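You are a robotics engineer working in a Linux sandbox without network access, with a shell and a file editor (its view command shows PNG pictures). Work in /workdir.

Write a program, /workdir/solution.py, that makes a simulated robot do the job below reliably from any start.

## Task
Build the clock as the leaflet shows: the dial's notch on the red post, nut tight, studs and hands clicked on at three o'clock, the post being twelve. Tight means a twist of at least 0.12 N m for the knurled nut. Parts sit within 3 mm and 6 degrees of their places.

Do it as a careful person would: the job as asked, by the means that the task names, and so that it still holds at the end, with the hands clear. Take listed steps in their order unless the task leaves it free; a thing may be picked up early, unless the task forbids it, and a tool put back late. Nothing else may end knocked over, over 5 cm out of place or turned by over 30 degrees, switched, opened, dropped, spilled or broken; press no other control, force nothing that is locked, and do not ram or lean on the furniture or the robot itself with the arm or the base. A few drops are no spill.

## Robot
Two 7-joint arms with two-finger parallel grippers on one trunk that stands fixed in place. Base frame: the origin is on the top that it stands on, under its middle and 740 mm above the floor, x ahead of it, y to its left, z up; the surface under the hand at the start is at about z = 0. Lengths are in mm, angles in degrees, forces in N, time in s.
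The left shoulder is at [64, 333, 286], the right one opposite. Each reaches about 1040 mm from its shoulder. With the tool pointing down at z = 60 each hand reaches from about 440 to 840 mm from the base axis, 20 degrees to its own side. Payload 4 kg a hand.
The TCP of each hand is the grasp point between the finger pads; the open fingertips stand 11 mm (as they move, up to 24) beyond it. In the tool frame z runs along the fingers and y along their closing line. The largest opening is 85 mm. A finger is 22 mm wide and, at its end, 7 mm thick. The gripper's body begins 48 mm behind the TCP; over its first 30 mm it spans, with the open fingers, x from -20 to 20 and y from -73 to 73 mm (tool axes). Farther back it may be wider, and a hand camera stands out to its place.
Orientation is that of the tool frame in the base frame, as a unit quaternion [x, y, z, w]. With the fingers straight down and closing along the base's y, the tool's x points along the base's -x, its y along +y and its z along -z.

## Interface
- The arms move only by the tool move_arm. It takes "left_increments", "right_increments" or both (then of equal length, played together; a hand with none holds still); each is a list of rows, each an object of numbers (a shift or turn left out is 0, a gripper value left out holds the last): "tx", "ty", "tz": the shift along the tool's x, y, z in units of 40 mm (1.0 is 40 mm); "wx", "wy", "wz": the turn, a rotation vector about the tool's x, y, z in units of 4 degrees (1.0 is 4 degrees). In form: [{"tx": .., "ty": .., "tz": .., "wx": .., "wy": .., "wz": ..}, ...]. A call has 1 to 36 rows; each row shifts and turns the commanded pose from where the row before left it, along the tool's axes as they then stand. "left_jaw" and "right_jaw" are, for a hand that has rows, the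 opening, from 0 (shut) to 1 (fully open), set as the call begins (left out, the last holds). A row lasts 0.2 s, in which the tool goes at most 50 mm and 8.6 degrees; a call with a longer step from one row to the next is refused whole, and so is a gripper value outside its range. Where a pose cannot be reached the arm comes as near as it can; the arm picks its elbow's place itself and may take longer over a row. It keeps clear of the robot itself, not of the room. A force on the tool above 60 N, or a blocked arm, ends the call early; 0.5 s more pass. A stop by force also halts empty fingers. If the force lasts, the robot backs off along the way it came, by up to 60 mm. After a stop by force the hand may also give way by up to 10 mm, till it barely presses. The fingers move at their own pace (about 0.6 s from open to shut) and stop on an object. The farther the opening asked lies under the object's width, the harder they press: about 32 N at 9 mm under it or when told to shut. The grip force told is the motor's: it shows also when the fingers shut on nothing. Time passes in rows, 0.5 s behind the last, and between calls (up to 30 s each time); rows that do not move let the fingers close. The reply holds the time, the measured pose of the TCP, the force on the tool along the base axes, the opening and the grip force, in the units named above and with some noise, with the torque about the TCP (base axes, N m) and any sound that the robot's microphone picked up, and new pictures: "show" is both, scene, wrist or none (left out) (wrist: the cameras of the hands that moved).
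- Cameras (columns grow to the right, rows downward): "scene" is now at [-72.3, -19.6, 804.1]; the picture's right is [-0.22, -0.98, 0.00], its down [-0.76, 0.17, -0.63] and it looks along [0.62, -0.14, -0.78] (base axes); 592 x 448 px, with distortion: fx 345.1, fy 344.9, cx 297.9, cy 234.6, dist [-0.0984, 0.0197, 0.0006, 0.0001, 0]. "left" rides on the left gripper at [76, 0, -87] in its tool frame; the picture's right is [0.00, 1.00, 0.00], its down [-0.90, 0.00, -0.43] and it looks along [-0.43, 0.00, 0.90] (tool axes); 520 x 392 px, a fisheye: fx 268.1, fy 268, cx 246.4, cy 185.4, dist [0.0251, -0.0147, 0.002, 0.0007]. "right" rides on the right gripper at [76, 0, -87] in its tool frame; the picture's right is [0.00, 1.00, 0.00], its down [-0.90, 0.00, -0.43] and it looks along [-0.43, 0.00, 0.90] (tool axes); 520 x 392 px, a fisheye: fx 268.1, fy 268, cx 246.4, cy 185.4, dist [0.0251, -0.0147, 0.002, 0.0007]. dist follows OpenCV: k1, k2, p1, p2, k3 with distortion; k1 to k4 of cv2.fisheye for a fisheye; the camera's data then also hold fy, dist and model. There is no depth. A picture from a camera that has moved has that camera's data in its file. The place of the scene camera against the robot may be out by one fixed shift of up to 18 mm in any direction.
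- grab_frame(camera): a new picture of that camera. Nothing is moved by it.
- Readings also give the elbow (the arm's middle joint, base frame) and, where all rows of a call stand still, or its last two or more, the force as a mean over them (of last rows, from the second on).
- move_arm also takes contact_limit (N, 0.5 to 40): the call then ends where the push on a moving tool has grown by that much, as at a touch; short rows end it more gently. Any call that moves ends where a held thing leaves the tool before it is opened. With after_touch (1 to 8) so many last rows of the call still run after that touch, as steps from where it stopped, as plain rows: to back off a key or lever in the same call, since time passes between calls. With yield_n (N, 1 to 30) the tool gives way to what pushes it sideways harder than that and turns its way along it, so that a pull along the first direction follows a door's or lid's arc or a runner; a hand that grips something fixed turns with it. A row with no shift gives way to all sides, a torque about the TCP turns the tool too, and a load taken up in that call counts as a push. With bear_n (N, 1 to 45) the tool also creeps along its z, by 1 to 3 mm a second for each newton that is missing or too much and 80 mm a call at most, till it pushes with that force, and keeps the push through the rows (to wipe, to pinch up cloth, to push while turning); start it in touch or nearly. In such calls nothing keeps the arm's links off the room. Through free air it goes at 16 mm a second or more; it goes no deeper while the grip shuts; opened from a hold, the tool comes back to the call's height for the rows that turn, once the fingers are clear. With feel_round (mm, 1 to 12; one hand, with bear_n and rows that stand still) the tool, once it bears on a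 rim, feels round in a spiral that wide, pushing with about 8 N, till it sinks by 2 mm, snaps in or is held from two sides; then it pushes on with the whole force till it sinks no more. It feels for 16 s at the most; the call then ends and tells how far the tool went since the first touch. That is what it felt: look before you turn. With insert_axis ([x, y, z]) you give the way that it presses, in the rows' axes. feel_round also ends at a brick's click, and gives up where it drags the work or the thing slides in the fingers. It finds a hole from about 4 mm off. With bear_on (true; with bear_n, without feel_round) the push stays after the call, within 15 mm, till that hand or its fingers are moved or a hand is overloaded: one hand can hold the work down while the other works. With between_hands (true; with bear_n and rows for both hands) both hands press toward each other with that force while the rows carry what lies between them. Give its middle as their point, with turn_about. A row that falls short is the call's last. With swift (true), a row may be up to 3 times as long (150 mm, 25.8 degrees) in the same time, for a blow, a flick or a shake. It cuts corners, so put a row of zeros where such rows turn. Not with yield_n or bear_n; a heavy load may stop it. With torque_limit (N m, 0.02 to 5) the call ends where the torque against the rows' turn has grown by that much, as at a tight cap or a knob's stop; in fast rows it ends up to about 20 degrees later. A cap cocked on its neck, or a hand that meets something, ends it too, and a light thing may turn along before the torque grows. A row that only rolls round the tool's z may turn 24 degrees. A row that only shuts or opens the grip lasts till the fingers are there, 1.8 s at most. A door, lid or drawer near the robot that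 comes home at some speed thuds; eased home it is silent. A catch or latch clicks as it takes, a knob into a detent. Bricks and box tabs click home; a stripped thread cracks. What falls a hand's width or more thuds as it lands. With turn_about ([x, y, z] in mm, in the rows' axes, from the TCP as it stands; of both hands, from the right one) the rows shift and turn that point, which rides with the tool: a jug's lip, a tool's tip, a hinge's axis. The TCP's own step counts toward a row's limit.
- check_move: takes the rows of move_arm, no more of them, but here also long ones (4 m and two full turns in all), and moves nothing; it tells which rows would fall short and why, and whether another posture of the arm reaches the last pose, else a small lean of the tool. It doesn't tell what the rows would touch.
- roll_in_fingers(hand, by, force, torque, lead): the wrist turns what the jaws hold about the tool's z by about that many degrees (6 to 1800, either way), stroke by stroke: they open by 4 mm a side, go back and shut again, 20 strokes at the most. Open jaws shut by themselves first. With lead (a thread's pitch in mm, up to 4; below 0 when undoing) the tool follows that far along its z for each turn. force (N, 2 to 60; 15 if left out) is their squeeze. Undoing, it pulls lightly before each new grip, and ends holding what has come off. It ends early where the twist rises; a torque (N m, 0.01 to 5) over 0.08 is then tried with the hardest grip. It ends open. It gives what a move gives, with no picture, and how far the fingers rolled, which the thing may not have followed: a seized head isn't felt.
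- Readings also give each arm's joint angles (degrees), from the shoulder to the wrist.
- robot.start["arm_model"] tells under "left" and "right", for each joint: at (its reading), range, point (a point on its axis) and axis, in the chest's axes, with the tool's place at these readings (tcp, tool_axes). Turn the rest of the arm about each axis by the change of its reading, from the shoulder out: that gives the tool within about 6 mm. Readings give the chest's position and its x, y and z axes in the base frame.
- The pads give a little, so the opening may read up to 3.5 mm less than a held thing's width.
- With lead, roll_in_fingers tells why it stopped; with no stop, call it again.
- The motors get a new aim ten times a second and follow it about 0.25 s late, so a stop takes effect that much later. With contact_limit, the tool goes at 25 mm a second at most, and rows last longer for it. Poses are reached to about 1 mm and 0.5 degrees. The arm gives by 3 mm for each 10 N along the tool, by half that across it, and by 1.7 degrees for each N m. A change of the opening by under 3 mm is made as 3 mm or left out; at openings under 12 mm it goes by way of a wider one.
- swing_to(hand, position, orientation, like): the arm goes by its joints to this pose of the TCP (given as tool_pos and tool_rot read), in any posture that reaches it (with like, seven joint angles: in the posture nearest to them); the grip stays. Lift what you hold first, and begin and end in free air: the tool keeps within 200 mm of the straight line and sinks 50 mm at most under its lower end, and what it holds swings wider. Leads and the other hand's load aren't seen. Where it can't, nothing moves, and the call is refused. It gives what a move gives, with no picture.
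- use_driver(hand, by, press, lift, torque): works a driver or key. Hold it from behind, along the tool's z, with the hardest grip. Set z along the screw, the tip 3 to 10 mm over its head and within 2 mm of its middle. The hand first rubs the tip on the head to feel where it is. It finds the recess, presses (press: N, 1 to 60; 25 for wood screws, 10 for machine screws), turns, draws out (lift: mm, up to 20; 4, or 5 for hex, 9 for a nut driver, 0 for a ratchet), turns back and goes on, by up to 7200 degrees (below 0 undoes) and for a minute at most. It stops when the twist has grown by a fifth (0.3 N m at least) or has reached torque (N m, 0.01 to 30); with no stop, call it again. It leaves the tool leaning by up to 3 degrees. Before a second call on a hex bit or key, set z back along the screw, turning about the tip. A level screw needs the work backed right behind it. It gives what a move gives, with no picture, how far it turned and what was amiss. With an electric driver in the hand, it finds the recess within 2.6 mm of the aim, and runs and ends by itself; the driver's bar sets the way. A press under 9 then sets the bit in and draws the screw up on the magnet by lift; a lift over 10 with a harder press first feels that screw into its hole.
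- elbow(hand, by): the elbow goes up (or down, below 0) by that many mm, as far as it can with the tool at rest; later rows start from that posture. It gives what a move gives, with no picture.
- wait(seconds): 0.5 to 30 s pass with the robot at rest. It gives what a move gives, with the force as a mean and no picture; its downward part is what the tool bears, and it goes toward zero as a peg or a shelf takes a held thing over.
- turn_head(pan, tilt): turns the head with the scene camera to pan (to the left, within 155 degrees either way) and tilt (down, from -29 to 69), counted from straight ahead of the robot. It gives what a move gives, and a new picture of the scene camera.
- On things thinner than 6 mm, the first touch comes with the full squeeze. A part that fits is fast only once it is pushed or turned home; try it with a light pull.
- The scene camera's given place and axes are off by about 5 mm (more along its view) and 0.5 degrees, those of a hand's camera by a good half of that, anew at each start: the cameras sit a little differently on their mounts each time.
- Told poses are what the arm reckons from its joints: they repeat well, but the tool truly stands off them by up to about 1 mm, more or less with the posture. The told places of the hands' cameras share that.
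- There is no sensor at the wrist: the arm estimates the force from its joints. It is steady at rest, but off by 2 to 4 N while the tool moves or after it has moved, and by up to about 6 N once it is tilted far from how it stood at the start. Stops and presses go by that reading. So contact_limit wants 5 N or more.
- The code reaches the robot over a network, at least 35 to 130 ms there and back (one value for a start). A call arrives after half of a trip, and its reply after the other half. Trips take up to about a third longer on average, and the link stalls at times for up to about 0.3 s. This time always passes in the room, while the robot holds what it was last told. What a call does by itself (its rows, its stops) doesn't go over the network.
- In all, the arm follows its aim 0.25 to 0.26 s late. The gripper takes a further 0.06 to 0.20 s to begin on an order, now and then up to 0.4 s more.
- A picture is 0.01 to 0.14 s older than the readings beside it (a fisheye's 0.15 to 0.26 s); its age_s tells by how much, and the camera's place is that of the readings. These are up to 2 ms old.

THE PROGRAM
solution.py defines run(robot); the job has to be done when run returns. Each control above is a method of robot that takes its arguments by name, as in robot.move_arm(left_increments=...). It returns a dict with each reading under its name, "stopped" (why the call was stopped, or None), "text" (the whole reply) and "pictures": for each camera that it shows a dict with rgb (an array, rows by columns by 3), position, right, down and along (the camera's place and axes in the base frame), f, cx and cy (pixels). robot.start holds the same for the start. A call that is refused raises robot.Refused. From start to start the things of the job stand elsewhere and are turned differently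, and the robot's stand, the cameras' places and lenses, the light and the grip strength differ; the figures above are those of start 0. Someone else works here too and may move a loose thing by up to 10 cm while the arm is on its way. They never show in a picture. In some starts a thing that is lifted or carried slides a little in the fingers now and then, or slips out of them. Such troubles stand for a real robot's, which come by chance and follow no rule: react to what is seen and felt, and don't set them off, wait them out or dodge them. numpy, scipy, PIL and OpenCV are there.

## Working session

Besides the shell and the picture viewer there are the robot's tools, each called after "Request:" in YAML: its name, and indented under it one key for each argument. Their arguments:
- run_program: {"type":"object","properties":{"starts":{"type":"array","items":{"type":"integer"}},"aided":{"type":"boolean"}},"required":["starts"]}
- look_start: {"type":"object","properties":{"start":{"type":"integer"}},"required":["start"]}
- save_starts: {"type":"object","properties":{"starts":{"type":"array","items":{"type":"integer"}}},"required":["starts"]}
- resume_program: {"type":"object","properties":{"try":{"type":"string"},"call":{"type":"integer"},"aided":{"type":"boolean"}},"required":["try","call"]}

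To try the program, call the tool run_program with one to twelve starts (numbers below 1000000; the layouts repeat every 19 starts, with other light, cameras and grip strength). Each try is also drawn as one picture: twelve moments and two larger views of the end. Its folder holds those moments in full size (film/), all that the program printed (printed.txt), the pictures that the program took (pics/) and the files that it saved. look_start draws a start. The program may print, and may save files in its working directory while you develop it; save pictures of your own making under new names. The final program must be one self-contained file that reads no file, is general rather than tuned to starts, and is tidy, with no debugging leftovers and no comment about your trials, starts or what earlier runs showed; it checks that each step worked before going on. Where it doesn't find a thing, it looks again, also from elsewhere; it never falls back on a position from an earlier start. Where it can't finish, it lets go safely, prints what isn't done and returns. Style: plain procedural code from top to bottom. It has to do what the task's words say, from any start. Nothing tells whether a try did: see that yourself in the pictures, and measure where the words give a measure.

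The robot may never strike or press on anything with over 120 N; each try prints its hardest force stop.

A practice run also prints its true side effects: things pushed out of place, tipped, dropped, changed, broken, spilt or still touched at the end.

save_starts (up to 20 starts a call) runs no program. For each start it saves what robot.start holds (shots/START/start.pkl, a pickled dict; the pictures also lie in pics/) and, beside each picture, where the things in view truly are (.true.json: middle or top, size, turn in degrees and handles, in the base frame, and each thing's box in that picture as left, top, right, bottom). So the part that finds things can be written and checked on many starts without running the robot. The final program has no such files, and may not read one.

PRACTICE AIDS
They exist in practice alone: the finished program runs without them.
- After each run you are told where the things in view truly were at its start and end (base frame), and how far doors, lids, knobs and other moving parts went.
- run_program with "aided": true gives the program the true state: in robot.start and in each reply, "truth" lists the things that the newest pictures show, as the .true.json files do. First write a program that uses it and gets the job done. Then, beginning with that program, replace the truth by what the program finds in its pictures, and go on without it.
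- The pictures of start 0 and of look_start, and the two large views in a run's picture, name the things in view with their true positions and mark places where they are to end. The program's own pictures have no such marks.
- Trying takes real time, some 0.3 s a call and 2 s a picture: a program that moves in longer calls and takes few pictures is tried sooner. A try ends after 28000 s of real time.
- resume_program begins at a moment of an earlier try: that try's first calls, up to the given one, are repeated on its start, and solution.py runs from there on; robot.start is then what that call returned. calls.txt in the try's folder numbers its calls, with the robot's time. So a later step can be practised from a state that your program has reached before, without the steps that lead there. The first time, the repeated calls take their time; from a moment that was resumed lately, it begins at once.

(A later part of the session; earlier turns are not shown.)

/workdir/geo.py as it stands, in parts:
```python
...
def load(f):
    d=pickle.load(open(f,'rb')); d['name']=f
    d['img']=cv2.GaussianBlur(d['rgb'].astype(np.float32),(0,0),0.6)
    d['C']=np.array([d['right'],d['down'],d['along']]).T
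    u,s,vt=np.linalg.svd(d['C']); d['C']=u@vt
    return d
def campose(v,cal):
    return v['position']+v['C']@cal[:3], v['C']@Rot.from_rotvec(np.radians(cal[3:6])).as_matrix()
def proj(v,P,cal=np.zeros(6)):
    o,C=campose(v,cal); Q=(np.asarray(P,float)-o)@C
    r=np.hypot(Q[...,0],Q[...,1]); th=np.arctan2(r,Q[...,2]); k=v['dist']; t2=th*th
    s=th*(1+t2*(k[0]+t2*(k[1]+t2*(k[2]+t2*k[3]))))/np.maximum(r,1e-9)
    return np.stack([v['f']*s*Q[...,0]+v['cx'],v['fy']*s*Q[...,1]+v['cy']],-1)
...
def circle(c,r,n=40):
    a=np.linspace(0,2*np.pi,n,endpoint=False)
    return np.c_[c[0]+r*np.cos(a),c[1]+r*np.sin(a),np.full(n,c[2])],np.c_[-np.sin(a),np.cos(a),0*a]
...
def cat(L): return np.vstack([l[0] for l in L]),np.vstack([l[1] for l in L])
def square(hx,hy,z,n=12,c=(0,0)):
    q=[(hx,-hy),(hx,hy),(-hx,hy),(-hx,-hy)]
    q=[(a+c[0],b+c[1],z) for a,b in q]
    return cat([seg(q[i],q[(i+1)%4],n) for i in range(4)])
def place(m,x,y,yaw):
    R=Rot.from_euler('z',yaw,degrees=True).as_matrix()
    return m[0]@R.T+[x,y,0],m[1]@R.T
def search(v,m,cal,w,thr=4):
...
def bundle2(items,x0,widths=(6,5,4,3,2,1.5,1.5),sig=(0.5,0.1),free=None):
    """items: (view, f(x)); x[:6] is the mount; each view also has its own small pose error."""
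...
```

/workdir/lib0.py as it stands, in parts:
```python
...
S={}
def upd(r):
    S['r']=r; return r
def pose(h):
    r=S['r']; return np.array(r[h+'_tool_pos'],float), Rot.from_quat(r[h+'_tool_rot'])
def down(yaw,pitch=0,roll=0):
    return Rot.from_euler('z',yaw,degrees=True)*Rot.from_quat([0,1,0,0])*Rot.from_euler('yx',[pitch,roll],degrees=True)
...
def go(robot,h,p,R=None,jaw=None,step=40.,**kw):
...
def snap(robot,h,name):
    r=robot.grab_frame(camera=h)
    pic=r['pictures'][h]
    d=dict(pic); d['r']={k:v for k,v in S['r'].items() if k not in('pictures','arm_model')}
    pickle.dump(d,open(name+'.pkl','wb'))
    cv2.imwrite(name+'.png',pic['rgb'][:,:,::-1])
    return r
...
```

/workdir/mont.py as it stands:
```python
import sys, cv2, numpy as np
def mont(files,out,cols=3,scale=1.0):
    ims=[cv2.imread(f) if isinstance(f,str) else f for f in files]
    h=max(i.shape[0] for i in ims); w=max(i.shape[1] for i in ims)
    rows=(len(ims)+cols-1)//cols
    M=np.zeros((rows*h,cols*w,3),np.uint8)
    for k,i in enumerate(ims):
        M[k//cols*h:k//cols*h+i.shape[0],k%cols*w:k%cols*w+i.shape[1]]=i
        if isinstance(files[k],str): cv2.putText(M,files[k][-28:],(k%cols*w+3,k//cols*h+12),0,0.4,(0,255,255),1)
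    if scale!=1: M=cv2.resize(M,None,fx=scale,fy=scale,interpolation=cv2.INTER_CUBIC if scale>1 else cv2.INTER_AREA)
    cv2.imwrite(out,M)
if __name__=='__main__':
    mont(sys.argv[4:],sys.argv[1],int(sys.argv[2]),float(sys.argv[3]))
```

```bash
cd /workdir; cat > e1.py <<'E'
def run(robot):
    upd(robot.start)
    p,R=pose('right')
    go(robot,'right',[p[0],p[1],380])
    go(robot,'left',[350,200,380])
    go(robot,'right',[603,-309,380],down(45))
    def mv(rows,**kw):
        r=upd(robot.move_arm(right_increments=rows,**kw)); print(len(rows),rows[0],kw,r['right_tool_pos'],r['right_tool_rot'],r['right_ft_force'],r['t'],r['stopped']); return r
    go(robot,'right',[603,-309,95],down(45)); snap(robot,'right','a0')
    r=upd(robot.wait(seconds=1)); print(r['right_tool_pos'],r['t']); snap(robot,'right','a1')
    for i in range(3): mv([{}])
    snap(robot,'right','a2')
    for i in range(8): mv([{'tx':0.2/40}])
    snap(robot,'right','a3')
    for i in range(8): mv([{'tx':-0.2/40}])
    snap(robot,'right','a4')
    for i in range(5): mv([{'tz':0.3/40}])
    for i in range(3): mv([{'ty':2/40}])
    for i in range(3): mv([{'ty':-2/40}])
    mv([{'ty':1}]*2); mv([{'ty':-1}]*2+[{}]*2); snap(robot,'right','a5')
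    mv([{'ty':-1}]*2); mv([{'ty':1}]*2+[{}]*2); snap(robot,'right','a6')
    mv([{'tz':-1}]*2); mv([{'tz':1}]*2+[{}]*2); snap(robot,'right','a7')
    mv([{'tz':-1}]*2); mv([{'tz':.25}]*8+[{}]*2); snap(robot,'right','a8')
    mv([{'tx':-1}]*2); mv([{'tx':1}]*2+[{}]*2); snap(robot,'right','a9')
    mv([{'wz':-5}]*4); mv([{'wz':5}]*4+[{}]*2); snap(robot,'right','a10')
    print(robot.check_move(right_increments=[{'wz':40}]))
    r=upd(robot.elbow(hand='right',by=-50)); print(r['text']); snap(robot,'right','a11')
    go(robot,'right',[603,-309,95],down(45)); print(S['r']['right_elbow'])
    # touch the jig's pocket floor, the rim and the board with shut fingers
    for x,y,z in [(588,-325,50),(690,-260,20)]:
        go(robot,'right',[x,y,120],down(45),jaw=0)
        go(robot,'right',[x,y,z+24],down(45))
        r=mv([{'tz':1.5/40}]*20,contact_limit=6); print(r['text'])
        r=upd(robot.wait(seconds=0.6)); print(r['right_tool_pos'],r['right_ft_force'])
        for i in range(4): mv([{'tz':1/40},{},{}])
        for i in range(6): mv([{'tz':-1/40},{},{}])
        go(robot,'right',[x,y,120],down(45))
E
cat lib0.py e1.py > solution.py
```

```text
(no output)
```

Request:
run_program:
  starts: [0]
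  aided: true

```text
start 0: the program ran to its end; ended at 95 s after 92 calls; force stops 0; side effects: none; picture: runs/005_start0/film.png
truly, at the start (base frame, mm): clock jig middle [583.0, -328.0, 38.0], turned 134.0 degrees; clock movement middle [527.0, -117.0, 30.0], turned -41.0 degrees; rubber washer middle [498.0, -69.0, 17.0], turned 134.0 degrees; poured dial middle [744.0, -485.0, 39.0], turned 99.0 degrees; brass washer middle [464.0, -33.0, 17.0], turned 134.0 degrees; knurled nut middle [523.0, -193.0, 10.0], turned 104.0 degrees; hour stud middle [431.0, -137.0, 13.0], turned -152.0 degrees; hour stud middle [543.0, -53.0, 13.0], turned 35.0 degrees; hour stud middle [491.0, -30.0, 13.0], turned 170.0 degrees; hour stud middle [474.0, 3.0, 13.0], turned 62.0 degrees; hour hand middle [417.0, -204.0, 21.0], turned 134.0 degrees; minute hand middle [371.0, -236.0, 21.0], turned 44.0 degrees; leaflet middle [471.0, -609.0, 133.0], turned 138.0 degrees; clock work board middle [603.0, -309.0, 18.0], turned 134.0 degrees
truly, at the end (base frame, mm): clock jig middle [583.0, -328.0, 38.0], turned 134.0 degrees; clock movement middle [527.0, -117.0, 30.0], turned -41.0 degrees; rubber washer middle [498.0, -69.0, 17.0], turned 134.0 degrees; poured dial middle [744.0, -485.0, 39.0], turned 99.0 degrees; brass washer middle [464.0, -33.0, 17.0], turned 134.0 degrees; knurled nut middle [523.0, -193.0, 10.0], turned 104.0 degrees; hour stud middle [432.0, -137.0, 13.0], turned -152.0 degrees; hour stud middle [543.0, -53.0, 13.0], turned 35.0 degrees; hour stud middle [491.0, -30.0, 13.0], turned 170.0 degrees; hour stud middle [474.0, 3.0, 13.0], turned 62.0 degrees; hour hand middle [417.0, -204.0, 21.0], turned 134.0 degrees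; minute hand middle [371.0, -236.0, 21.0], turned 44.0 degrees; clock work board middle [603.0, -309.0, 18.0], turned 134.0 degrees; leaflet middle [471.0, -609.0, 133.0], turned 138.0 degrees
F [-0.2, -0.4, 0.1] gap 0.0 None t 76.7
go right [ 690 -260   44] -> [ 690.8 -260.2   44.5] angerr 0.37 F [-0.6, 0.9, -0.2] gap 0.0 None t 77.6
20 {'tz': 0.0375} {'contact_limit': 6} [691.0, -260.4, 30.1] [-0.382, 0.924, -0.002, 0.003] [0.2, 0.8, 1.2] 80.9 stopped in row 13 (right hand): the force on the tool changed by as much as was asked; the commanded pose now lies on the row's line, as far along as the tool got
t: 80.9
left_tool_pos: [350.1, 200.0, 380.5]
left_tool_rot: [0.0, 1.0, -0.001, 0.0]
left_ft_force: [0.1, 0.6, 0.4]
left_ft_torque: [-0.07, -0.19, 0.1]
left_finger_gap: 85.1
left_grip_force: 0.1
left_joint angles: [32.4, 0.3, 8.6, 92.8, -0.1, 86.9, 156.2]
left_elbow: [65.1, 333.0, 707.0]
right_tool_pos: [691.0, -260.4, 30.1]
right_tool_rot: [-0.382, 0.924, -0.002, 0.003]
right_ft_force: [0.2, 0.8, 1.2]
right_ft_torque: [-0.18, -0.13, 0.07]
right_finger_gap: 0.0
right_grip_force: 24.2
right_joint angles: [26.0, 66.1, 48.9, 62.4, -47.3, 69.6, -115.7]
right_elbow: [411.0, -167.0, 451.8]
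right joints allow a turn about the tool's z of: [60.0, -340.0]
chest position: [0.0, 0.1, 285.9]
chest axes: [[1.0, 0.0, 0.0], [0.0, 1.0, 0.0], [0.0, 0.0, 1.0]]
head pan, tilt: [-12.5, 50.8]
stopped in row 13 (right hand): the force on the tool changed by as much as was asked; the commanded pose now lies on the row's line, as far along as the tool got
[691.1, -260.4, 30.1] [-0.1, 0.9, 0.9]
3 {'tz': 0.025} {} [691.1, -260.4, 30.0] [-0.382, 0.924, -0.002, 0.003] [-0.3, 0.8, 3.1] 83.2 None
3 {'tz': 0.025} {} [691.1, -260.4, 30.0] [-0.382, 0.924, -0.002, 0.003] [-1.1, 0.8, 4.7] 84.4 None
3 {'tz': 0.025} {} [691.1, -260.4, 30.0] [-0.382, 0.924, -0.002, 0.003] [-1.8, 0.7, 6.3] 85.6 None
3 {'tz': 0.025} {} [691.1, -260.4, 30.0] [-0.382, 0.924, -0.002, 0.003] [-2.6, 0.7, 7.8] 86.7 None
3 {'tz': -0.025} {} [691.1, -260.4, 30.0] [-0.382, 0.924, -0.002, 0.003] [-1.9, 0.7, 6.4] 87.9 None
3 {'tz': -0.025} {} [691.1, -260.4, 30.0] [-0.382, 0.924, -0.002, 0.003] [-1.1, 0.8, 4.8] 89.1 None
3 {'tz': -0.025} {} [691.1, -260.4, 30.0] [-0.382, 0.924, -0.002, 0.003] [-0.4, 0.8, 3.2] 90.2 None
3 {'tz': -0.025} {} [691.1, -260.4, 30.1] [-0.382, 0.924, -0.002, 0.003] [0.4, 0.8, 1.1] 91.4 None
3 {'tz': -0.025} {} [691.2, -260.4, 31.0] [-0.382, 0.924, -0.001, 0.004] [0.2, 0.9, 0.4] 92.6 None
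3 {'tz': -0.025} {} [691.3, -260.2, 32.3] [-0.382, 0.924, -0.001, 0.004] [0.2, 1.1, 0.4] 93.8 None
go right [ 690 -260  120] -> [ 690.1 -259.7  119.8] angerr 0.23 F [1.0, 0.5, -0.3] gap 0.0 None t 94.9
```

```bash
cd /workdir; grep -v -E '^(left_|chest|head)' runs/005*/printed.txt | cut -c1-260 | head -90; cat > m3.py <<'E'
from geo import *
cal=np.load('cal0.npy')
def jig(x):
    cx,cy,yaw,rp,zp,pr,ho,zo,hi,zi=x
    L=[circle((rp*np.cos(a),rp*np.sin(a),zp),pr,24) for a in np.arange(4)*np.pi/2]
    L+= [square(ho,ho,zo),square(hi,hi,zi)]
    return place(cat(L),cx,cy,yaw)
m=jig([588.04,-324.95,134.38,68.63,55.03,6.98,36.76,43.07,28.67,40.95])
for k in range(12):
    v=load('runs/005_start0/a%d.pkl'%k); d=np.zeros(3)
    for w in (5,3,2):
        o=search(v,(m[0]+d,m[1]),cal,w)
        r=least_squares(lambda d:((proj(v,m[0]+d,cal)-o[0])*o[1]).sum(1)[o[2]],d,loss='cauchy',f_scale=.4*w); d=r.x
    print(k,r.x.round(2),np.median(np.abs(r.fun)).round(3),v['position'],v['age_s'])
E
python3 m3.py
```

```text
go right [ 472.4 -585.8  380. ] -> [ 471.4 -586.1  380.5] angerr 0.20 F [-0.1, -0.6, 0.1] gap 85.1 None t 1.4
go left [350 200 380] -> [350.  200.3 380.5] angerr 0.16 F [0.1, 0.7, 0.1] gap 85.1 None t 3.5
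go right [ 603 -309  380] -> [ 603.2 -309.9  381. ] angerr 0.14 F [-0.8, -0.1, -0.2] gap 85.1 None t 6.4
go right [ 603 -309   95] -> [ 603.6 -307.6   94.9] angerr 0.14 F [0.5, 0.6, 0.6] gap 85.1 None t 9.3
[603.6, -307.7, 94.8] 11.0
1 {} {} [603.6, -307.7, 94.8] [-0.382, 0.924, -0.001, 0.0] [0.5, 0.5, 0.5] 11.8 None
1 {} {} [603.6, -307.7, 94.8] [-0.382, 0.924, -0.001, 0.0] [0.5, 0.4, 0.6] 12.7 None
1 {} {} [603.6, -307.7, 94.8] [-0.382, 0.924, -0.001, 0.0] [0.5, 0.5, 0.5] 13.4 None
1 {'tx': 0.005} {} [603.6, -307.7, 94.8] [-0.382, 0.924, -0.001, 0.0] [0.5, 0.5, 0.5] 14.3 None
1 {'tx': 0.005} {} [603.6, -307.8, 94.8] [-0.382, 0.924, -0.001, 0.0] [0.4, 0.5, 0.5] 15.0 None
1 {'tx': 0.005} {} [603.5, -308.1, 94.7] [-0.382, 0.924, -0.001, 0.0] [0.6, 0.6, 0.4] 15.8 None
1 {'tx': 0.005} {} [603.2, -308.7, 94.8] [-0.382, 0.924, -0.001, 0.0] [0.7, 0.5, 0.3] 16.6 None
1 {'tx': 0.005} {} [603.2, -308.7, 94.7] [-0.382, 0.924, -0.001, 0.0] [0.6, 0.5, 0.4] 17.4 None
1 {'tx': 0.005} {} [603.2, -308.7, 94.7] [-0.382, 0.924, -0.001, 0.0] [0.6, 0.5, 0.3] 18.1 None
1 {'tx': 0.005} {} [603.2, -308.7, 94.7] [-0.382, 0.924, -0.001, 0.0] [0.7, 0.5, 0.3] 18.9 None
1 {'tx': 0.005} {} [603.2, -308.7, 94.7] [-0.382, 0.924, -0.001, 0.0] [0.6, 0.5, 0.3] 19.6 None
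1 {'tx': -0.005} {} [603.2, -308.7, 94.7] [-0.382, 0.924, -0.001, 0.0] [0.6, 0.5, 0.2] 20.5 None
1 {'tx': -0.005} {} [603.2, -308.7, 94.7] [-0.382, 0.924, -0.001, 0.0] [0.6, 0.5, 0.3] 21.3 None
1 {'tx': -0.005} {} [603.2, -308.7, 94.7] [-0.382, 0.924, -0.001, 0.0] [0.6, 0.5, 0.3] 22.0 None
1 {'tx': -0.005} {} [603.2, -308.7, 94.7] [-0.382, 0.924, -0.001, 0.0] [0.6, 0.4, 0.2] 22.8 None
1 {'tx': -0.005} {} [603.2, -308.7, 94.7] [-0.382, 0.924, -0.001, 0.0] [0.6, 0.5, 0.2] 23.6 None
1 {'tx': -0.005} {} [603.2, -308.7, 94.7] [-0.382, 0.924, -0.001, 0.0] [0.5, 0.5, 0.3] 24.4 None
1 {'tx': -0.005} {} [603.7, -307.7, 94.8] [-0.382, 0.924, -0.001, 0.0] [0.7, 0.1, 0.4] 25.1 None
1 {'tx': -0.005} {} [603.7, -307.9, 94.7] [-0.382, 0.924, -0.001, 0.0] [0.7, 0.1, 0.3] 25.9 None
1 {'tz': 0.0075} {} [603.7, -307.9, 94.7] [-0.382, 0.924, -0.001, 0.0] [0.6, 0.1, 0.4] 26.8 None
1 {'tz': 0.0075} {} [603.7, -307.9, 94.7] [-0.382, 0.924, -0.001, 0.0] [0.7, 0.1, 0.4] 27.5 None
1 {'tz': 0.0075} {} [603.4, -307.7, 93.3] [-0.382, 0.924, -0.001, 0.0] [0.6, 0.0, 0.3] 28.3 None
1 {'tz': 0.0075} {} [603.4, -307.7, 93.4] [-0.382, 0.924, -0.001, 0.0] [0.7, 0.0, 0.3] 29.0 None
1 {'tz': 0.0075} {} [603.4, -307.7, 93.4] [-0.382, 0.924, -0.001, 0.0] [0.7, 0.1, 0.3] 29.8 None
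1 {'ty': 0.05} {} [602.8, -306.4, 93.6] [-0.382, 0.924, -0.001, 0.0] [1.0, 0.0, 0.3] 30.6 None
1 {'ty': 0.05} {} [600.8, -305.0, 93.1] [-0.382, 0.924, -0.001, 0.0] [0.3, 0.4, 0.6] 31.4 None
1 {'ty': 0.05} {} [599.7, -303.5, 93.1] [-0.382, 0.924, -0.001, 0.0] [0.5, 0.3, 0.7] 32.1 None
1 {'ty': -0.05} {} [600.9, -305.0, 93.7] [-0.382, 0.924, -0.001, 0.0] [0.1, 0.2, 0.4] 32.9 None
1 {'ty': -0.05} {} [602.3, -306.8, 93.6] [-0.382, 0.924, -0.001, 0.0] [-0.2, 0.0, 0.3] 33.7 None
1 {'ty': -0.05} {} [604.1, -308.1, 93.3] [-0.382, 0.924, -0.001, 0.0] [-0.2, 0.1, 0.4] 34.4 None
2 {'ty': 1} {} [547.2, -251.4, 93.5] [-0.382, 0.924, -0.002, 0.001] [0.1, -0.4, 0.1] 35.6 None
4 {'ty': -1} {} [603.5, -308.1, 92.9] [-0.382, 0.924, -0.001, 0.0] [-0.1, 0.6, 0.2] 36.9 None
2 {'ty': -1} {} [659.9, -364.0, 92.5] [-0.383, 0.924, 0.001, -0.001] [0.3, 0.6, 0.3] 38.0 None
4 {'ty': 1} {} [603.7, -308.3, 93.4] [-0.383, 0.924, -0.001, 0.0] [0.3, 0.8, 0.8] 39.4 None
2 {'tz': -1} {} [603.9, -308.0, 173.3] [-0.383, 0.924, -0.001, 0.002] [-1.1, 1.6, -1.0] 40.4 None
4 {'tz': 1} {} [603.6, -307.5, 93.1] [-0.383, 0.924, -0.001, 0.0] [-0.2, 0.3, 0.5] 41.8 None
2 {'tz': -1} {} [603.7, -307.9, 173.3] [-0.383, 0.924, -0.002, 0.001] [-0.7, 0.0, -0.6] 42.8 None
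10 {'tz': 0.25} {} [603.3, -308.0, 92.9] [-0.383, 0.924, -0.001, 0.0] [-0.7, -0.6, 1.1] 45.4 None
2 {'tx': -1} {} [660.0, -252.1, 94.3] [-0.383, 0.924, -0.001, 0.0] [-0.7, -0.9, -0.8] 47.2 None
4 {'tx': 1} {} [604.3, -307.8, 92.6] [-0.383, 0.924, -0.001, 0.0] [-0.9, -0.1, 0.2] 49.3 None
4 {'wz': -5} {} [603.8, -308.3, 93.1] [0.888, -0.46, 0.001, 0.0] [-1.3, 0.4, 0.2] 51.0 None
6 {'wz': 5} {} [604.1, -307.6, 93.1] [-0.383, 0.924, 0.0, -0.001] [-0.4, -0.1, 1.2] 52.8 None
{'stopped': None, 'text': 'right hand would fall short: row 1 (row 1: joint 7 at its end (1 is at the shoulder); short by 0.0 mm and 71.0 degrees; another posture of the arm reaches the last pose)', 'right hand would fall short': 'row 1 (row 1: joint 7 at its 
t: 55.2
right_tool_pos: [603.8, -307.5, 92.9]
right_tool_rot: [-0.384, 0.924, 0.0, -0.001]
right_ft_force: [-0.6, 0.0, 1.7]
right_ft_torque: [-0.15, -0.08, 0.03]
right_finger_gap: 85.1
right_grip_force: 0.0
right_joint angles: [30.2, 52.8, 53.1, 83.9, -44.3, 65.7, -104.4]
right_elbow: [356.9, -167.0, 536.0]
go right [ 603 -309   95] -> [ 603.4 -309.8   95.2] angerr 0.12 F [-0.6, 0.0, 1.3] gap 85.1 None t 56.0
[356.0, -168.0, 537.0]
go right [ 588 -325  120] -> [ 587.1 -324.5  120.2] angerr 0.51 F [0.2, 1.3, -0.4] gap 0.0 None t 57.3
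go right [ 588 -325   74] -> [ 588.5 -326.2   73.2] angerr 0.12 F [0.8, 0.2, 1.6] gap 0.0 None t 58.3
20 {'tz': 0.0375} {'contact_limit': 6} [587.6, -325.6, 60.0] [-0.383, 0.924, -0.001, 0.0] [0.6, 0.1, 1.1] 61.4 stopped in row 13 (right hand): the force on the tool changed by as much as was asked; the commanded pose now lies on the row's line, as far along as
t: 61.4
right_tool_pos: [587.6, -325.6, 60.0]
right_tool_rot: [-0.383, 0.924, -0.001, 0.0]
right_ft_force: [0.6, 0.1, 1.1]
right_ft_torque: [-0.08, 0.16, 0.01]
right_finger_gap: 0.0
right_grip_force: 24.1
right_joint angles: [28.4, 53.6, 50.6, 89.3, -46.1, 59.7, -99.9]
right_elbow: [364.1, -174.0, 531.9]
right joints allow a turn about the tool's z of: [90.0, -350.0]
stopped in row 13 (right hand): the force on the tool changed by as much as was asked; the commanded pose now lies on the row's line, as far along as the tool got
[587.8, -325.5, 60.0] [0.8, 0.0, 0.7]
3 {'tz': 0.025} {} [587.8, -325.5, 60.0] [-0.383, 0.924, 0.0, 0.001] [0.4, 0.2, 3.0] 63.7 None
3 {'tz': 0.025} {} [587.8, -325.5, 60.0] [-0.383, 0.924, 0.0, 0.001] [-0.3, 0.3, 4.9] 64.9 None
3 {'tz': 0.025} {} [587.8, -325.5, 59.9] [-0.383, 0.924, 0.0, 0.001] [-0.9, 0.3, 6.8] 66.1 None
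3 {'tz': 0.025} {} [587.8, -325.5, 59.9] [-0.383, 0.924, 0.0, 0.001] [-1.7, 0.4, 8.6] 67.2 None
3 {'tz': -0.025} {} [587.8, -325.5, 59.9] [-0.383, 0.924, 0.0, 0.001] [-1.0, 0.3, 6.9] 68.4 None
3 {'tz': -0.025} {} [587.8, -325.5, 60.0] [-0.383, 0.924, 0.0, 0.001] [-0.4, 0.3, 4.9] 69.6 None
3 {'tz': -0.025} {} [587.8, -325.5, 60.0] [-0.383, 0.924, 0.0, 0.001] [0.3, 0.3, 3.3] 70.7 None
3 {'tz': -0.025} {} [587.8, -325.5, 60.0] [-0.383, 0.924, 0.0, 0.001] [1.1, 0.2, 0.9] 71.9 None
3 {'tz': -0.025} {} [588.0, -325.4, 61.0] [-0.383, 0.924, 0.0, 0.001] [0.5, 0.3, -0.1] 73.1 None
3 {'tz': -0.025} {} [588.0, -325.2, 61.9] [-0.383, 0.924, 0.0, 0.001] [0.1, 0.2, 0.3] 74.2 None
go right [ 588 -325  120] -> [ 588.3 -324.9  120.4] angerr 0.27 F [-0.2, 0.1, -0.3] gap 0.0 None t 75.3
go right [ 690 -260  120] -> [ 689.9 -259.9  118.6] angerr 0.52 F [-0.2, -0.4, 0.1] gap 0.0 None t 76.7
go right [ 690 -260   44] -> [ 690.8 -260.2   44.5] angerr 0.37 F [-0.6, 0.9, -0.2] gap 0.0 None t 77.6
20 {'tz': 0.0375} {'contact_limit': 6} [691.0, -260.4, 30.1] [-0.382, 0.924, -0.002, 0.003] [0.2, 0.8, 1.2] 80.9 stopped in row 13 (right hand): the force on the tool changed by as much as was asked; the commanded pose now lies on the row's line, as far along 
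t: 80.9
right_tool_pos: [691.0, -260.4, 30.1]
0 [ 0.    0.31 -0.32] 0.181 [ 549.9 -362.   181.4] 0.244
1 [-0.11 -0.07 -0.3 ] 0.17 [ 549.9 -362.2  181.3] 0.242
2 [-0.1  -0.04 -0.3 ] 0.173 [ 549.9 -362.2  181.3] 0.236
3 [ 0.04 -0.11 -0.22] 0.182 [ 549.8 -363.2  181.4] 0.25
4 [-0.33 -0.12 -0.13] 0.167 [ 549.7 -362.2  181.4] 0.218
5 [-0.6   0.16 -0.46] 0.192 [ 549.4 -362.4  179.4] 0.233
6 [-0.48  0.04 -0.39] 0.171 [ 549.9 -362.7  179.9] 0.249
7 [-0.47 -0.04 -0.43] 0.2 [ 549.7 -362.   179.6] 0.233
8 [-0.37  0.   -0.31] 0.181 [ 549.6 -362.5  179.6] 0.24
9 [-0.21  0.49 -0.68] 0.18 [ 550.6 -362.2  179.2] 0.238
10 [-0.37 -0.05 -0.6 ] 0.2 [ 550.4 -362.1  179.7] 0.244
11 [-0.05  0.53 -0.71] 0.168 [ 550.5 -362.1  179.6] 0.234
```

```bash
cd /workdir; cat > m4.py <<'E'
from geo import *
from mont import mont
import glob
cal=np.load('cal0.npy')
A={f.split('/')[-1][:-4]:load(f) for f in glob.glob('runs/00[34]_start0/*.pkl')}
def side(v,c,u,z0,z1,r,sc=12):
    # picture resampled on the vertical plane through c that faces the camera
    o,_=campose(v,cal); d=np.array(c[:2])-o[:2]; d/=np.linalg.norm(d); t=np.array([d[1],-d[0]])
    s=np.arange(-r,r,1/sc); z=np.arange(z1,z0,-1/sc); Sx,Z=np.meshgrid(s,z)
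    P=np.stack([c[0]+Sx*t[0],c[1]+Sx*t[1],Z],-1); uv=proj(v,P,cal).astype(np.float32)
    im=cv2.remap(v['rgb'][:,:,::-1].copy(),uv[...,0],uv[...,1],cv2.INTER_CUBIC)
    im=(255*(im/255.)**0.7).astype(np.uint8)
    for zz in range(int(z0),int(z1)):
        y=int((z1-zz)*sc); cv2.line(im,(0,y),(14 if zz%5==0 else 6,y),(0,255,0),1)
        if zz%5==0: cv2.putText(im,str(zz),(16,y+4),0,.4,(0,255,0),1)
    for xx in range(-int(r),int(r)): cv2.line(im,(int((xx+r)*sc),0),(int((xx+r)*sc),14 if xx%5==0 else 6),(0,255,0),1)
    cv2.putText(im,'%.0f'%np.degrees(np.arctan2(o[2]-(z0+z1)/2,np.linalg.norm(o[:2]-c[:2]))),(60,30),0,.5,(0,255,255),1)
    return im
def top(v,c,z,rx,ry,yaw=0,sc=12):
    X,Y=np.meshgrid(np.arange(-rx,rx,1/sc),np.arange(ry,-ry,-1/sc)); a=np.radians(yaw)
    P=np.stack([c[0]+X*np.cos(a)-Y*np.sin(a),c[1]+X*np.sin(a)+Y*np.cos(a),0*X+z],-1); uv=proj(v,P,cal).astype(np.float32)
    im=cv2.remap(v['rgb'][:,:,::-1].copy(),uv[...,0],uv[...,1],cv2.INTER_CUBIC)
    im=(255*(im/255.)**0.7).astype(np.uint8)
    for xx in range(-int(rx),int(rx)): cv2.line(im,(int((xx+rx)*sc),0),(int((xx+rx)*sc),14 if xx%5==0 else 6),(0,255,0),1)
    for yy in range(-int(ry),int(ry)): cv2.line(im,(0,int((ry-yy)*sc)),(14 if yy%5==0 else 6,int((ry-yy)*sc)),(0,255,0),1)
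    return im
if __name__=='__main__':
    ims=[side(A[n],(527,-117),0,15,60,12) for n in ('mm225','s225','m225_1','m135_1','m45_1')]
    ims+=[side(A['s225'],(543,-53),0,0,30,12),side(A['m225_1'],(543,-53),0,0,30,12),side(A['mm225'],(491,-30),0,0,30,12),side(A['m45_1'],(523,-193),0,0,30,12),side(A['n0'],(523,-193),0,0,30,12)]
    mont(ims,'v/a.png',5)
E
python3 m4.py
```

```text
(no output)
```

View /workdir/v/a.png

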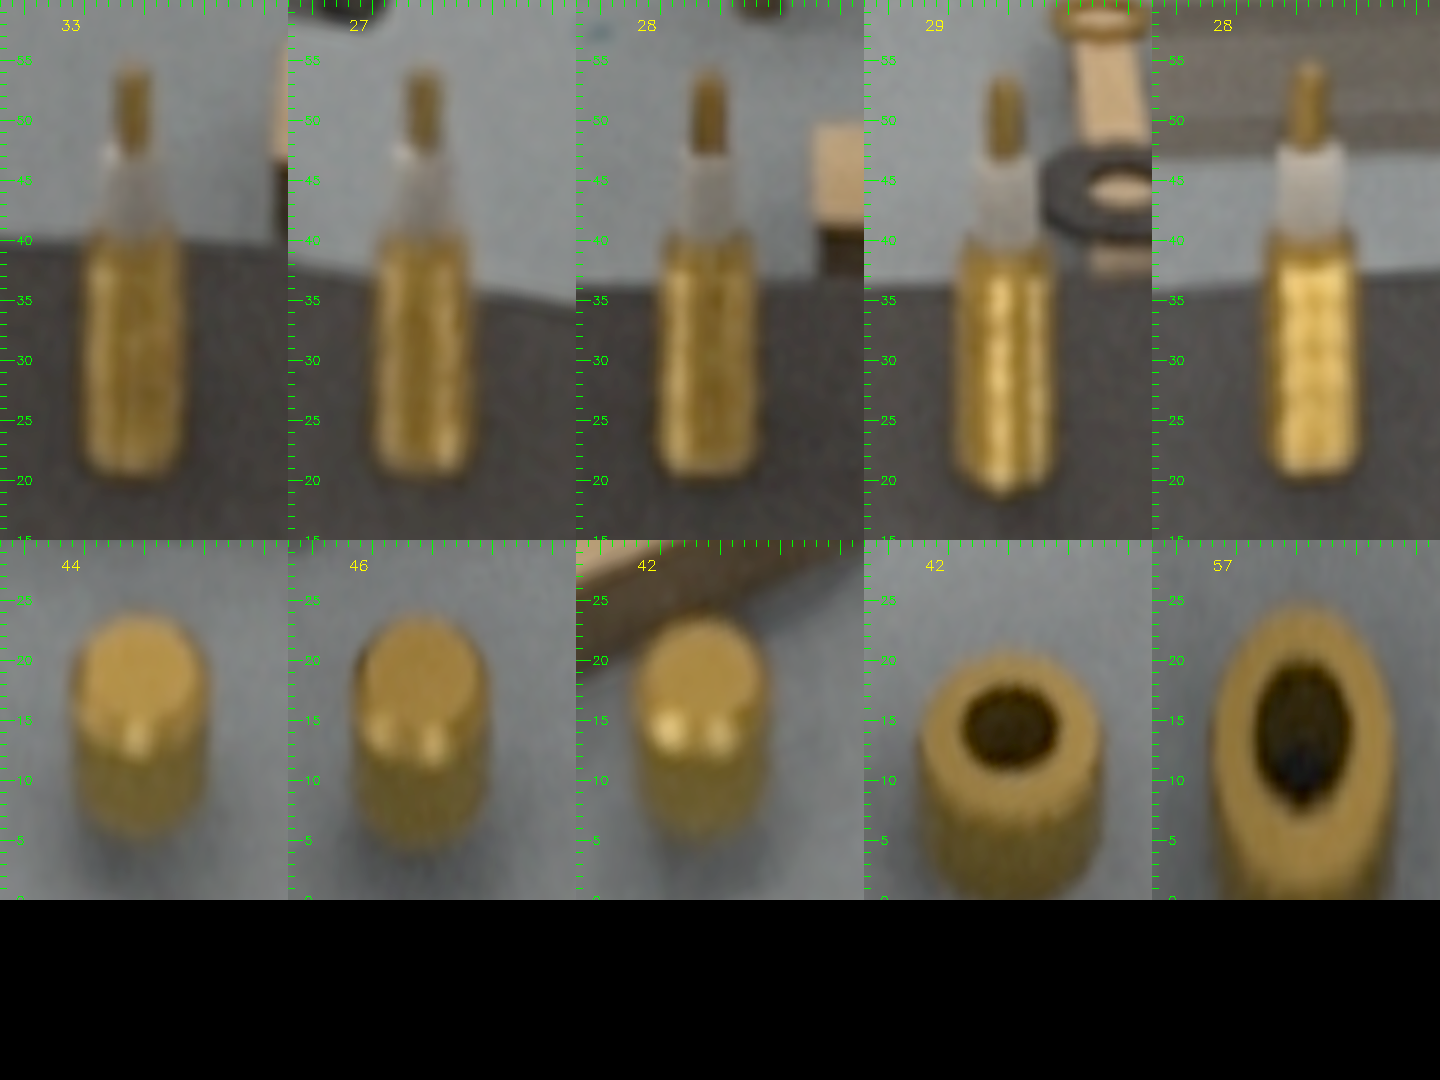

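```bash
cd /workdir; cat > m5.py <<'E'
from m4 import *
a=[top(A['hh1'],(417,-204),23,45,12,134,10),top(A['mh1'],(371,-236),23,45,12,134,10),top(A['rub1'],(481,-51),18,45,14,134,10),top(A['rack1'],(449,-121),18,90,24,134,5)]
def sidep(v,c,yaw,z0,z1,r,sc=10):
    t=np.array([np.cos(np.radians(yaw)),np.sin(np.radians(yaw))])
    Sx,Z=np.meshgrid(np.arange(-r,r,1/sc),np.arange(z1,z0,-1/sc))
    P=np.stack([c[0]+Sx*t[0],c[1]+Sx*t[1],Z],-1); uv=proj(v,P,cal).astype(np.float32)
    im=cv2.remap(v['rgb'][:,:,::-1].copy(),uv[...,0],uv[...,1],cv2.INTER_CUBIC); im=(255*(im/255.)**0.6).astype(np.uint8)
    for zz in range(int(z0),int(z1)):
        y=int((z1-zz)*sc); cv2.line(im,(0,y),(14 if zz%5==0 else 6,y),(0,255,0),1)
        if zz%5==0: cv2.putText(im,str(zz),(16,y+4),0,.4,(0,255,0),1)
    return im
a+=[sidep(A['h225'],(417,-204),134,2,30,45),sidep(A['h225'],(371,-236),134,2,30,45)]
c=np.array([744,-485])+76*np.array([np.cos(np.radians(189)),np.sin(np.radians(189))])
a+=[top(A['dial1'],c,42,45,14,189,10),top(A['dial1'],(744,-485),42,45,14,189,10)]
mont(a,'v/a.png',2)
def dial(x):
    L=[circle((0,0,42),x[9],60),circle((0,0,42),x[10],24)]
    for a in np.arange(4)*np.pi/2: L+=[circle((x[11]*np.cos(a),x[11]*np.sin(a),42),x[12],16)]
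    return place(cat(L),*x[6:9])
vs=[A[n] for n in('dial0','dial1','d0','d1')]
for v in vs: v['ymax']=225
x,e=bundle2([(v,dial) for v in vs],np.r_[cal,744,-485,99,85,4.5,68,4],(4,3,2,1.5),free=np.r_[np.zeros(6),np.ones(7)]>0)
print(x.round(2));print(e.round(2))
E
python3 m5.py
```

```text
n 357 med 0.21
[   1.88    0.34    5.06   -0.12    0.04   -0.15  745.07 -486.06   99.36   84.6     4.06   68.75    4.35]
[[-0.02 -0.1  -0.06  0.02 -0.   -0.  ]
 [-0.14 -0.05  0.48 -0.   -0.01  0.02]
 [-0.49 -0.42  0.21  0.15 -0.07 -0.02]
 [ 0.48  0.28 -0.74 -0.03  0.05 -0.01]]
```

View /workdir/v/a.png

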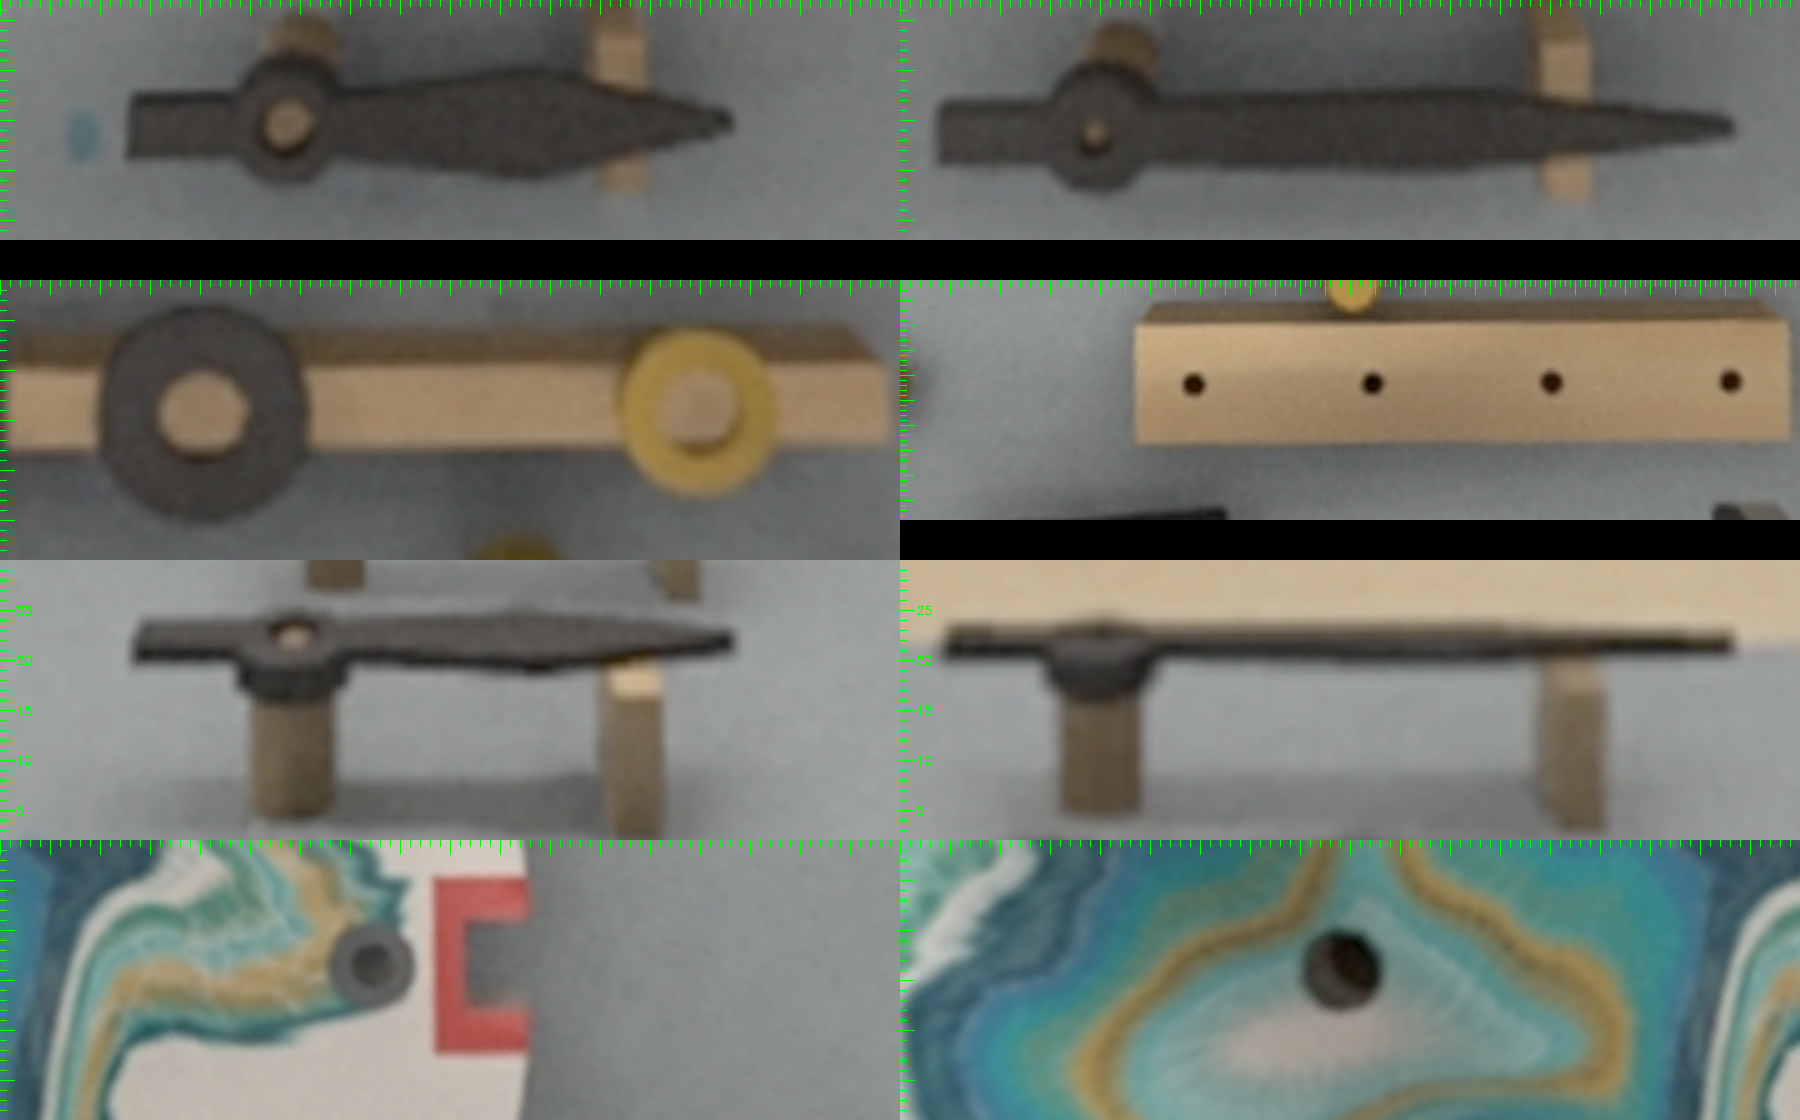

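```bash
cd /workdir; cat > kin.py <<'E'
import numpy as np, pickle, json, glob
from scipy.spatial.transform import Rotation as Rot
def fk(M,q,chest=(0,0,285.9)):
    R=np.eye(3); t=np.array(chest,float); P=[];A=[]
    for p,a,d in zip(M['point'],M['axis'],np.radians(np.array(q)-M['at'])):
        p=np.array(p);a=np.array(a)/np.linalg.norm(a); P.append(R@p+t); A.append(R@a)
        K=np.array([[0,-a[2],a[1]],[a[2],0,-a[0]],[-a[1],a[0],0]]); Q=np.eye(3)+np.sin(d)*K+(1-np.cos(d))*K@K
        t=t+R@(p-Q@p); R=R@Q
    return R@M['tcp']+t,R@np.array(M['tool_axes']).T,np.array(P),np.array(A)
def ik(M,p,R,q,n=60,margin=3):
    q=np.array(q,float); lo,hi=np.array(M['range']).T
    for i in range(n):
        t,Q,P,A=fk(M,q)
        e=np.r_[p-t,200*Rot.from_matrix(R@Q.T).as_rotvec()]
        if np.linalg.norm(e)<0.5: return q,True
        J=np.r_[np.cross(A,t-P).T,200*A.T]
        d=np.degrees(J.T@np.linalg.solve(J@J.T+100*np.eye(6),e))
        q=np.clip(q+d*min(1,20/np.abs(d).max()),lo+margin,hi-margin)
    return q,False
def truth(s):
    d={}
    for f in glob.glob(f'shots/{s}/pics/*.true.json'):
        for t in json.load(open(f))['things']: d[t['name']]=t
    return d
def pinch(az,tilt,side):
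    """tool pointing inward from azimuth az, tilt below the horizon, camera to one side"""
    a,t=np.radians([az,tilt]); z=np.array([-np.cos(a)*np.cos(t),-np.sin(a)*np.cos(t),-np.sin(t)])
    x=side*np.array([-np.sin(a),np.cos(a),0]); return np.c_[x,np.cross(z,x),z]
E
cat > k1.py <<'E'
from kin import *
M=pickle.load(open('shots/0/start.pkl','rb'))['arm_model']['right']
t,Q,P,A=fk(M,[0]*7); print(P.round(1),t)
print(fk(M,[26.0, 66.1, 48.9, 62.4, -47.3, 69.6, -115.7])[0])
def leafclear(P,t,L):
    a=np.radians(L['yaw']); u=np.array([np.cos(a),np.sin(a)]); v=np.array([-u[1],u[0]])
    pts=np.vstack([np.linspace(a,b,10) for a,b in [(P[1],P[3]),(P[3],P[5]),(P[5],t+(P[5]-t)*0.35)]])
    d=pts[:,:2]-L['centre'][:2]; U=d@u; V=d@v
    s=np.linspace(0,1,30); prof=np.r_[np.c_[-96.5+134*s,265*s],np.c_[96.5-59*s,265*s]]
    D=np.hypot(V[:,None]-prof[:,0],pts[:,2:]-prof[:,1]).min(1)
    return (np.hypot(D,np.maximum(np.abs(U)-210,0))-52).min()
rng=np.random.default_rng(0)
for s in (0,1,4,5,7,10,12,14,15,18):
    T=truth(s); L=T['leaflet']
    j=T['clock jig']; a=np.radians(j['yaw']+90); jc=np.array(j['centre'][:2])-6*np.array([np.cos(a),np.sin(a)])
    for name,c,rimz,tilt in (('dial',np.array(T['poured dial']['centre'][:2]),80,22),('jig',jc,70,4)):
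        out=''
        for az in range(-60,61,10):
            R=pinch(az+135,tilt,1); p=np.r_[c-85*R[:2,2]/np.linalg.norm(R[:2,2]),rimz]
            best=None
            for q3 in (-50,-20,0,20,50):
              for q5 in (-90,90):
                Rr=R
                q0=[0,40,q3,90,q5,-60,0]
                MM=dict(M); MM['range']=M['range'][:6]+[[-400,400]]
                q,ok=ik(MM,p,R,q0)
                if ok:
                    t,Q,P,A=fk(M,q)
                    if P[3,2]<250: continue
                    c_=leafclear(P,t,L)
                    if best is None or c_>best: best=c_
            out+='%5s'%('-' if best is None else int(best))
        print('%2d %4s'%(s,name),out,' jigyaw',round((j['yaw']-135+180)%360-180))
print('       ',''.join('%5d'%a for a in range(-60,61,10)))
E
time python3 k1.py
```

```text
[[  60.  -330.   157.6]
 [  60.  -335.4  285.9]
 [  60.  -341.7  496.3]
 [  59.9 -335.3  706.7]
 [  59.9 -329.   915.2]
 [  60.  -328.8 1021.1]
 [  60.  -328.6 1188.5]] [  60.00864158 -328.67840878 1330.61426543]
[ 690.51402336 -260.19068501   29.64331507]
 0 dial     -    -  211  224  226  198  170  141  100   44   -4  -46  -45  jigyaw -1
 0  jig     -    -  226  227  227  210  182  153  123   93    -    -  -13  jigyaw -1
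 1 dial     -    -  133  157  168  171  144  115   64   12  -34  -47  -46  jigyaw 2
 1  jig     -    -  165  171  175  175  144  114   79   41    -  -46  -48  jigyaw 2
 4 dial     -    -  177  204  211  187  158  129   92   38  -11  -46  -46  jigyaw 0
 4  jig     -  207  213  214  214  189  158  123   77   27  -35  -46  -44  jigyaw 0
 5 dial     -    -    -  262  235  208  179  150  108   54    5  -37  -46  jigyaw 96
 5  jig     -  276  266  241  214  186  156  126   96   64  -43   -9  -50  jigyaw 96
 7 dial     -    -    -  207  233  206  178  149  112   57    7  -36  -47  jigyaw -1
 7  jig     -    -  248  258  243  213  181  146  102   53    0  -47  -46  jigyaw -1
10 dial     -    -   76   93   99  102  101   97   83   43   -1  -39  -46  jigyaw 0
10  jig     -    -   97  102  105  106  106  106   65   17    -    -  -44  jigyaw 0
12 dial     -    -  159  212  221  198  170  141  106   51    1  -43  -45  jigyaw -5
12  jig     -  217  223  225  202  173  142  111   76   37    -  -48  -44  jigyaw -5
14 dial     -    -    -  121  142  150  147  123   68   16  -29  -45  -48  jigyaw 179
14  jig     -    -    -  153  161  165  165  125   72   15  -43  -46  -44  jigyaw 179
15 dial     -    -   58   76   87   91   90   83   67   19  -25  -47  -46  jigyaw -91
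15  jig     -   83   91   95   98  100   76   37   -2    -    -    -  -47  jigyaw -91
18 dial     -    -    -  232  221  192  164  120   65   16  -25  -46  -45  jigyaw 174
18  jig     -    -    -  250  259  254  223  192  160  124   81   33  -20  jigyaw 174
          -60  -50  -40  -30  -20  -10    0   10   20   30   40   50   60
real	0m14.763s
user	0m14.833s
sys	0m0.056s
```

```bash
cd /workdir; cat > b1.py <<'E'
import numpy as np, cv2, pickle, time
from kin import truth
from mont import mont
def projs(p,P):
    C=np.array([p['right'],p['down'],p['along']]).T; Q=(P-p['position'])@C
    z=np.maximum(Q[...,2],1e-3); a=Q[...,0]/z; b=Q[...,1]/z; r2=np.minimum(a*a+b*b,3); k=p['dist']
    s=1+k[0]*r2+k[1]*r2*r2
    return np.stack([p['f']*a*s+p['cx'],p['fy']*b*s+p['cy']],-1).astype(np.float32)
ims=[]
for s in [0,1,2]+list(range(4,19)):
    p=pickle.load(open(f'shots/{s}/start.pkl','rb'))['pictures']['scene']
    st=6; X,Y=np.meshgrid(np.arange(100,1300,st),np.arange(-1000,300,st))
    uv=projs(p,np.stack([X,Y,0*X+6],-1).astype(float))
    top=cv2.remap(p['rgb'],uv[...,0],uv[...,1],cv2.INTER_LINEAR).astype(np.float32)+8
    blue=np.log(top[...,2]/top[...,0])
    ims.append(np.hstack([top[...,::-1].clip(0,255).astype(np.uint8),cv2.cvtColor(np.clip(128+blue*300,0,255).astype(np.uint8),cv2.COLOR_GRAY2BGR)]))
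mont(ims,'v/a.png',4)
E
python3 b1.py
```

```text
(no output)
```

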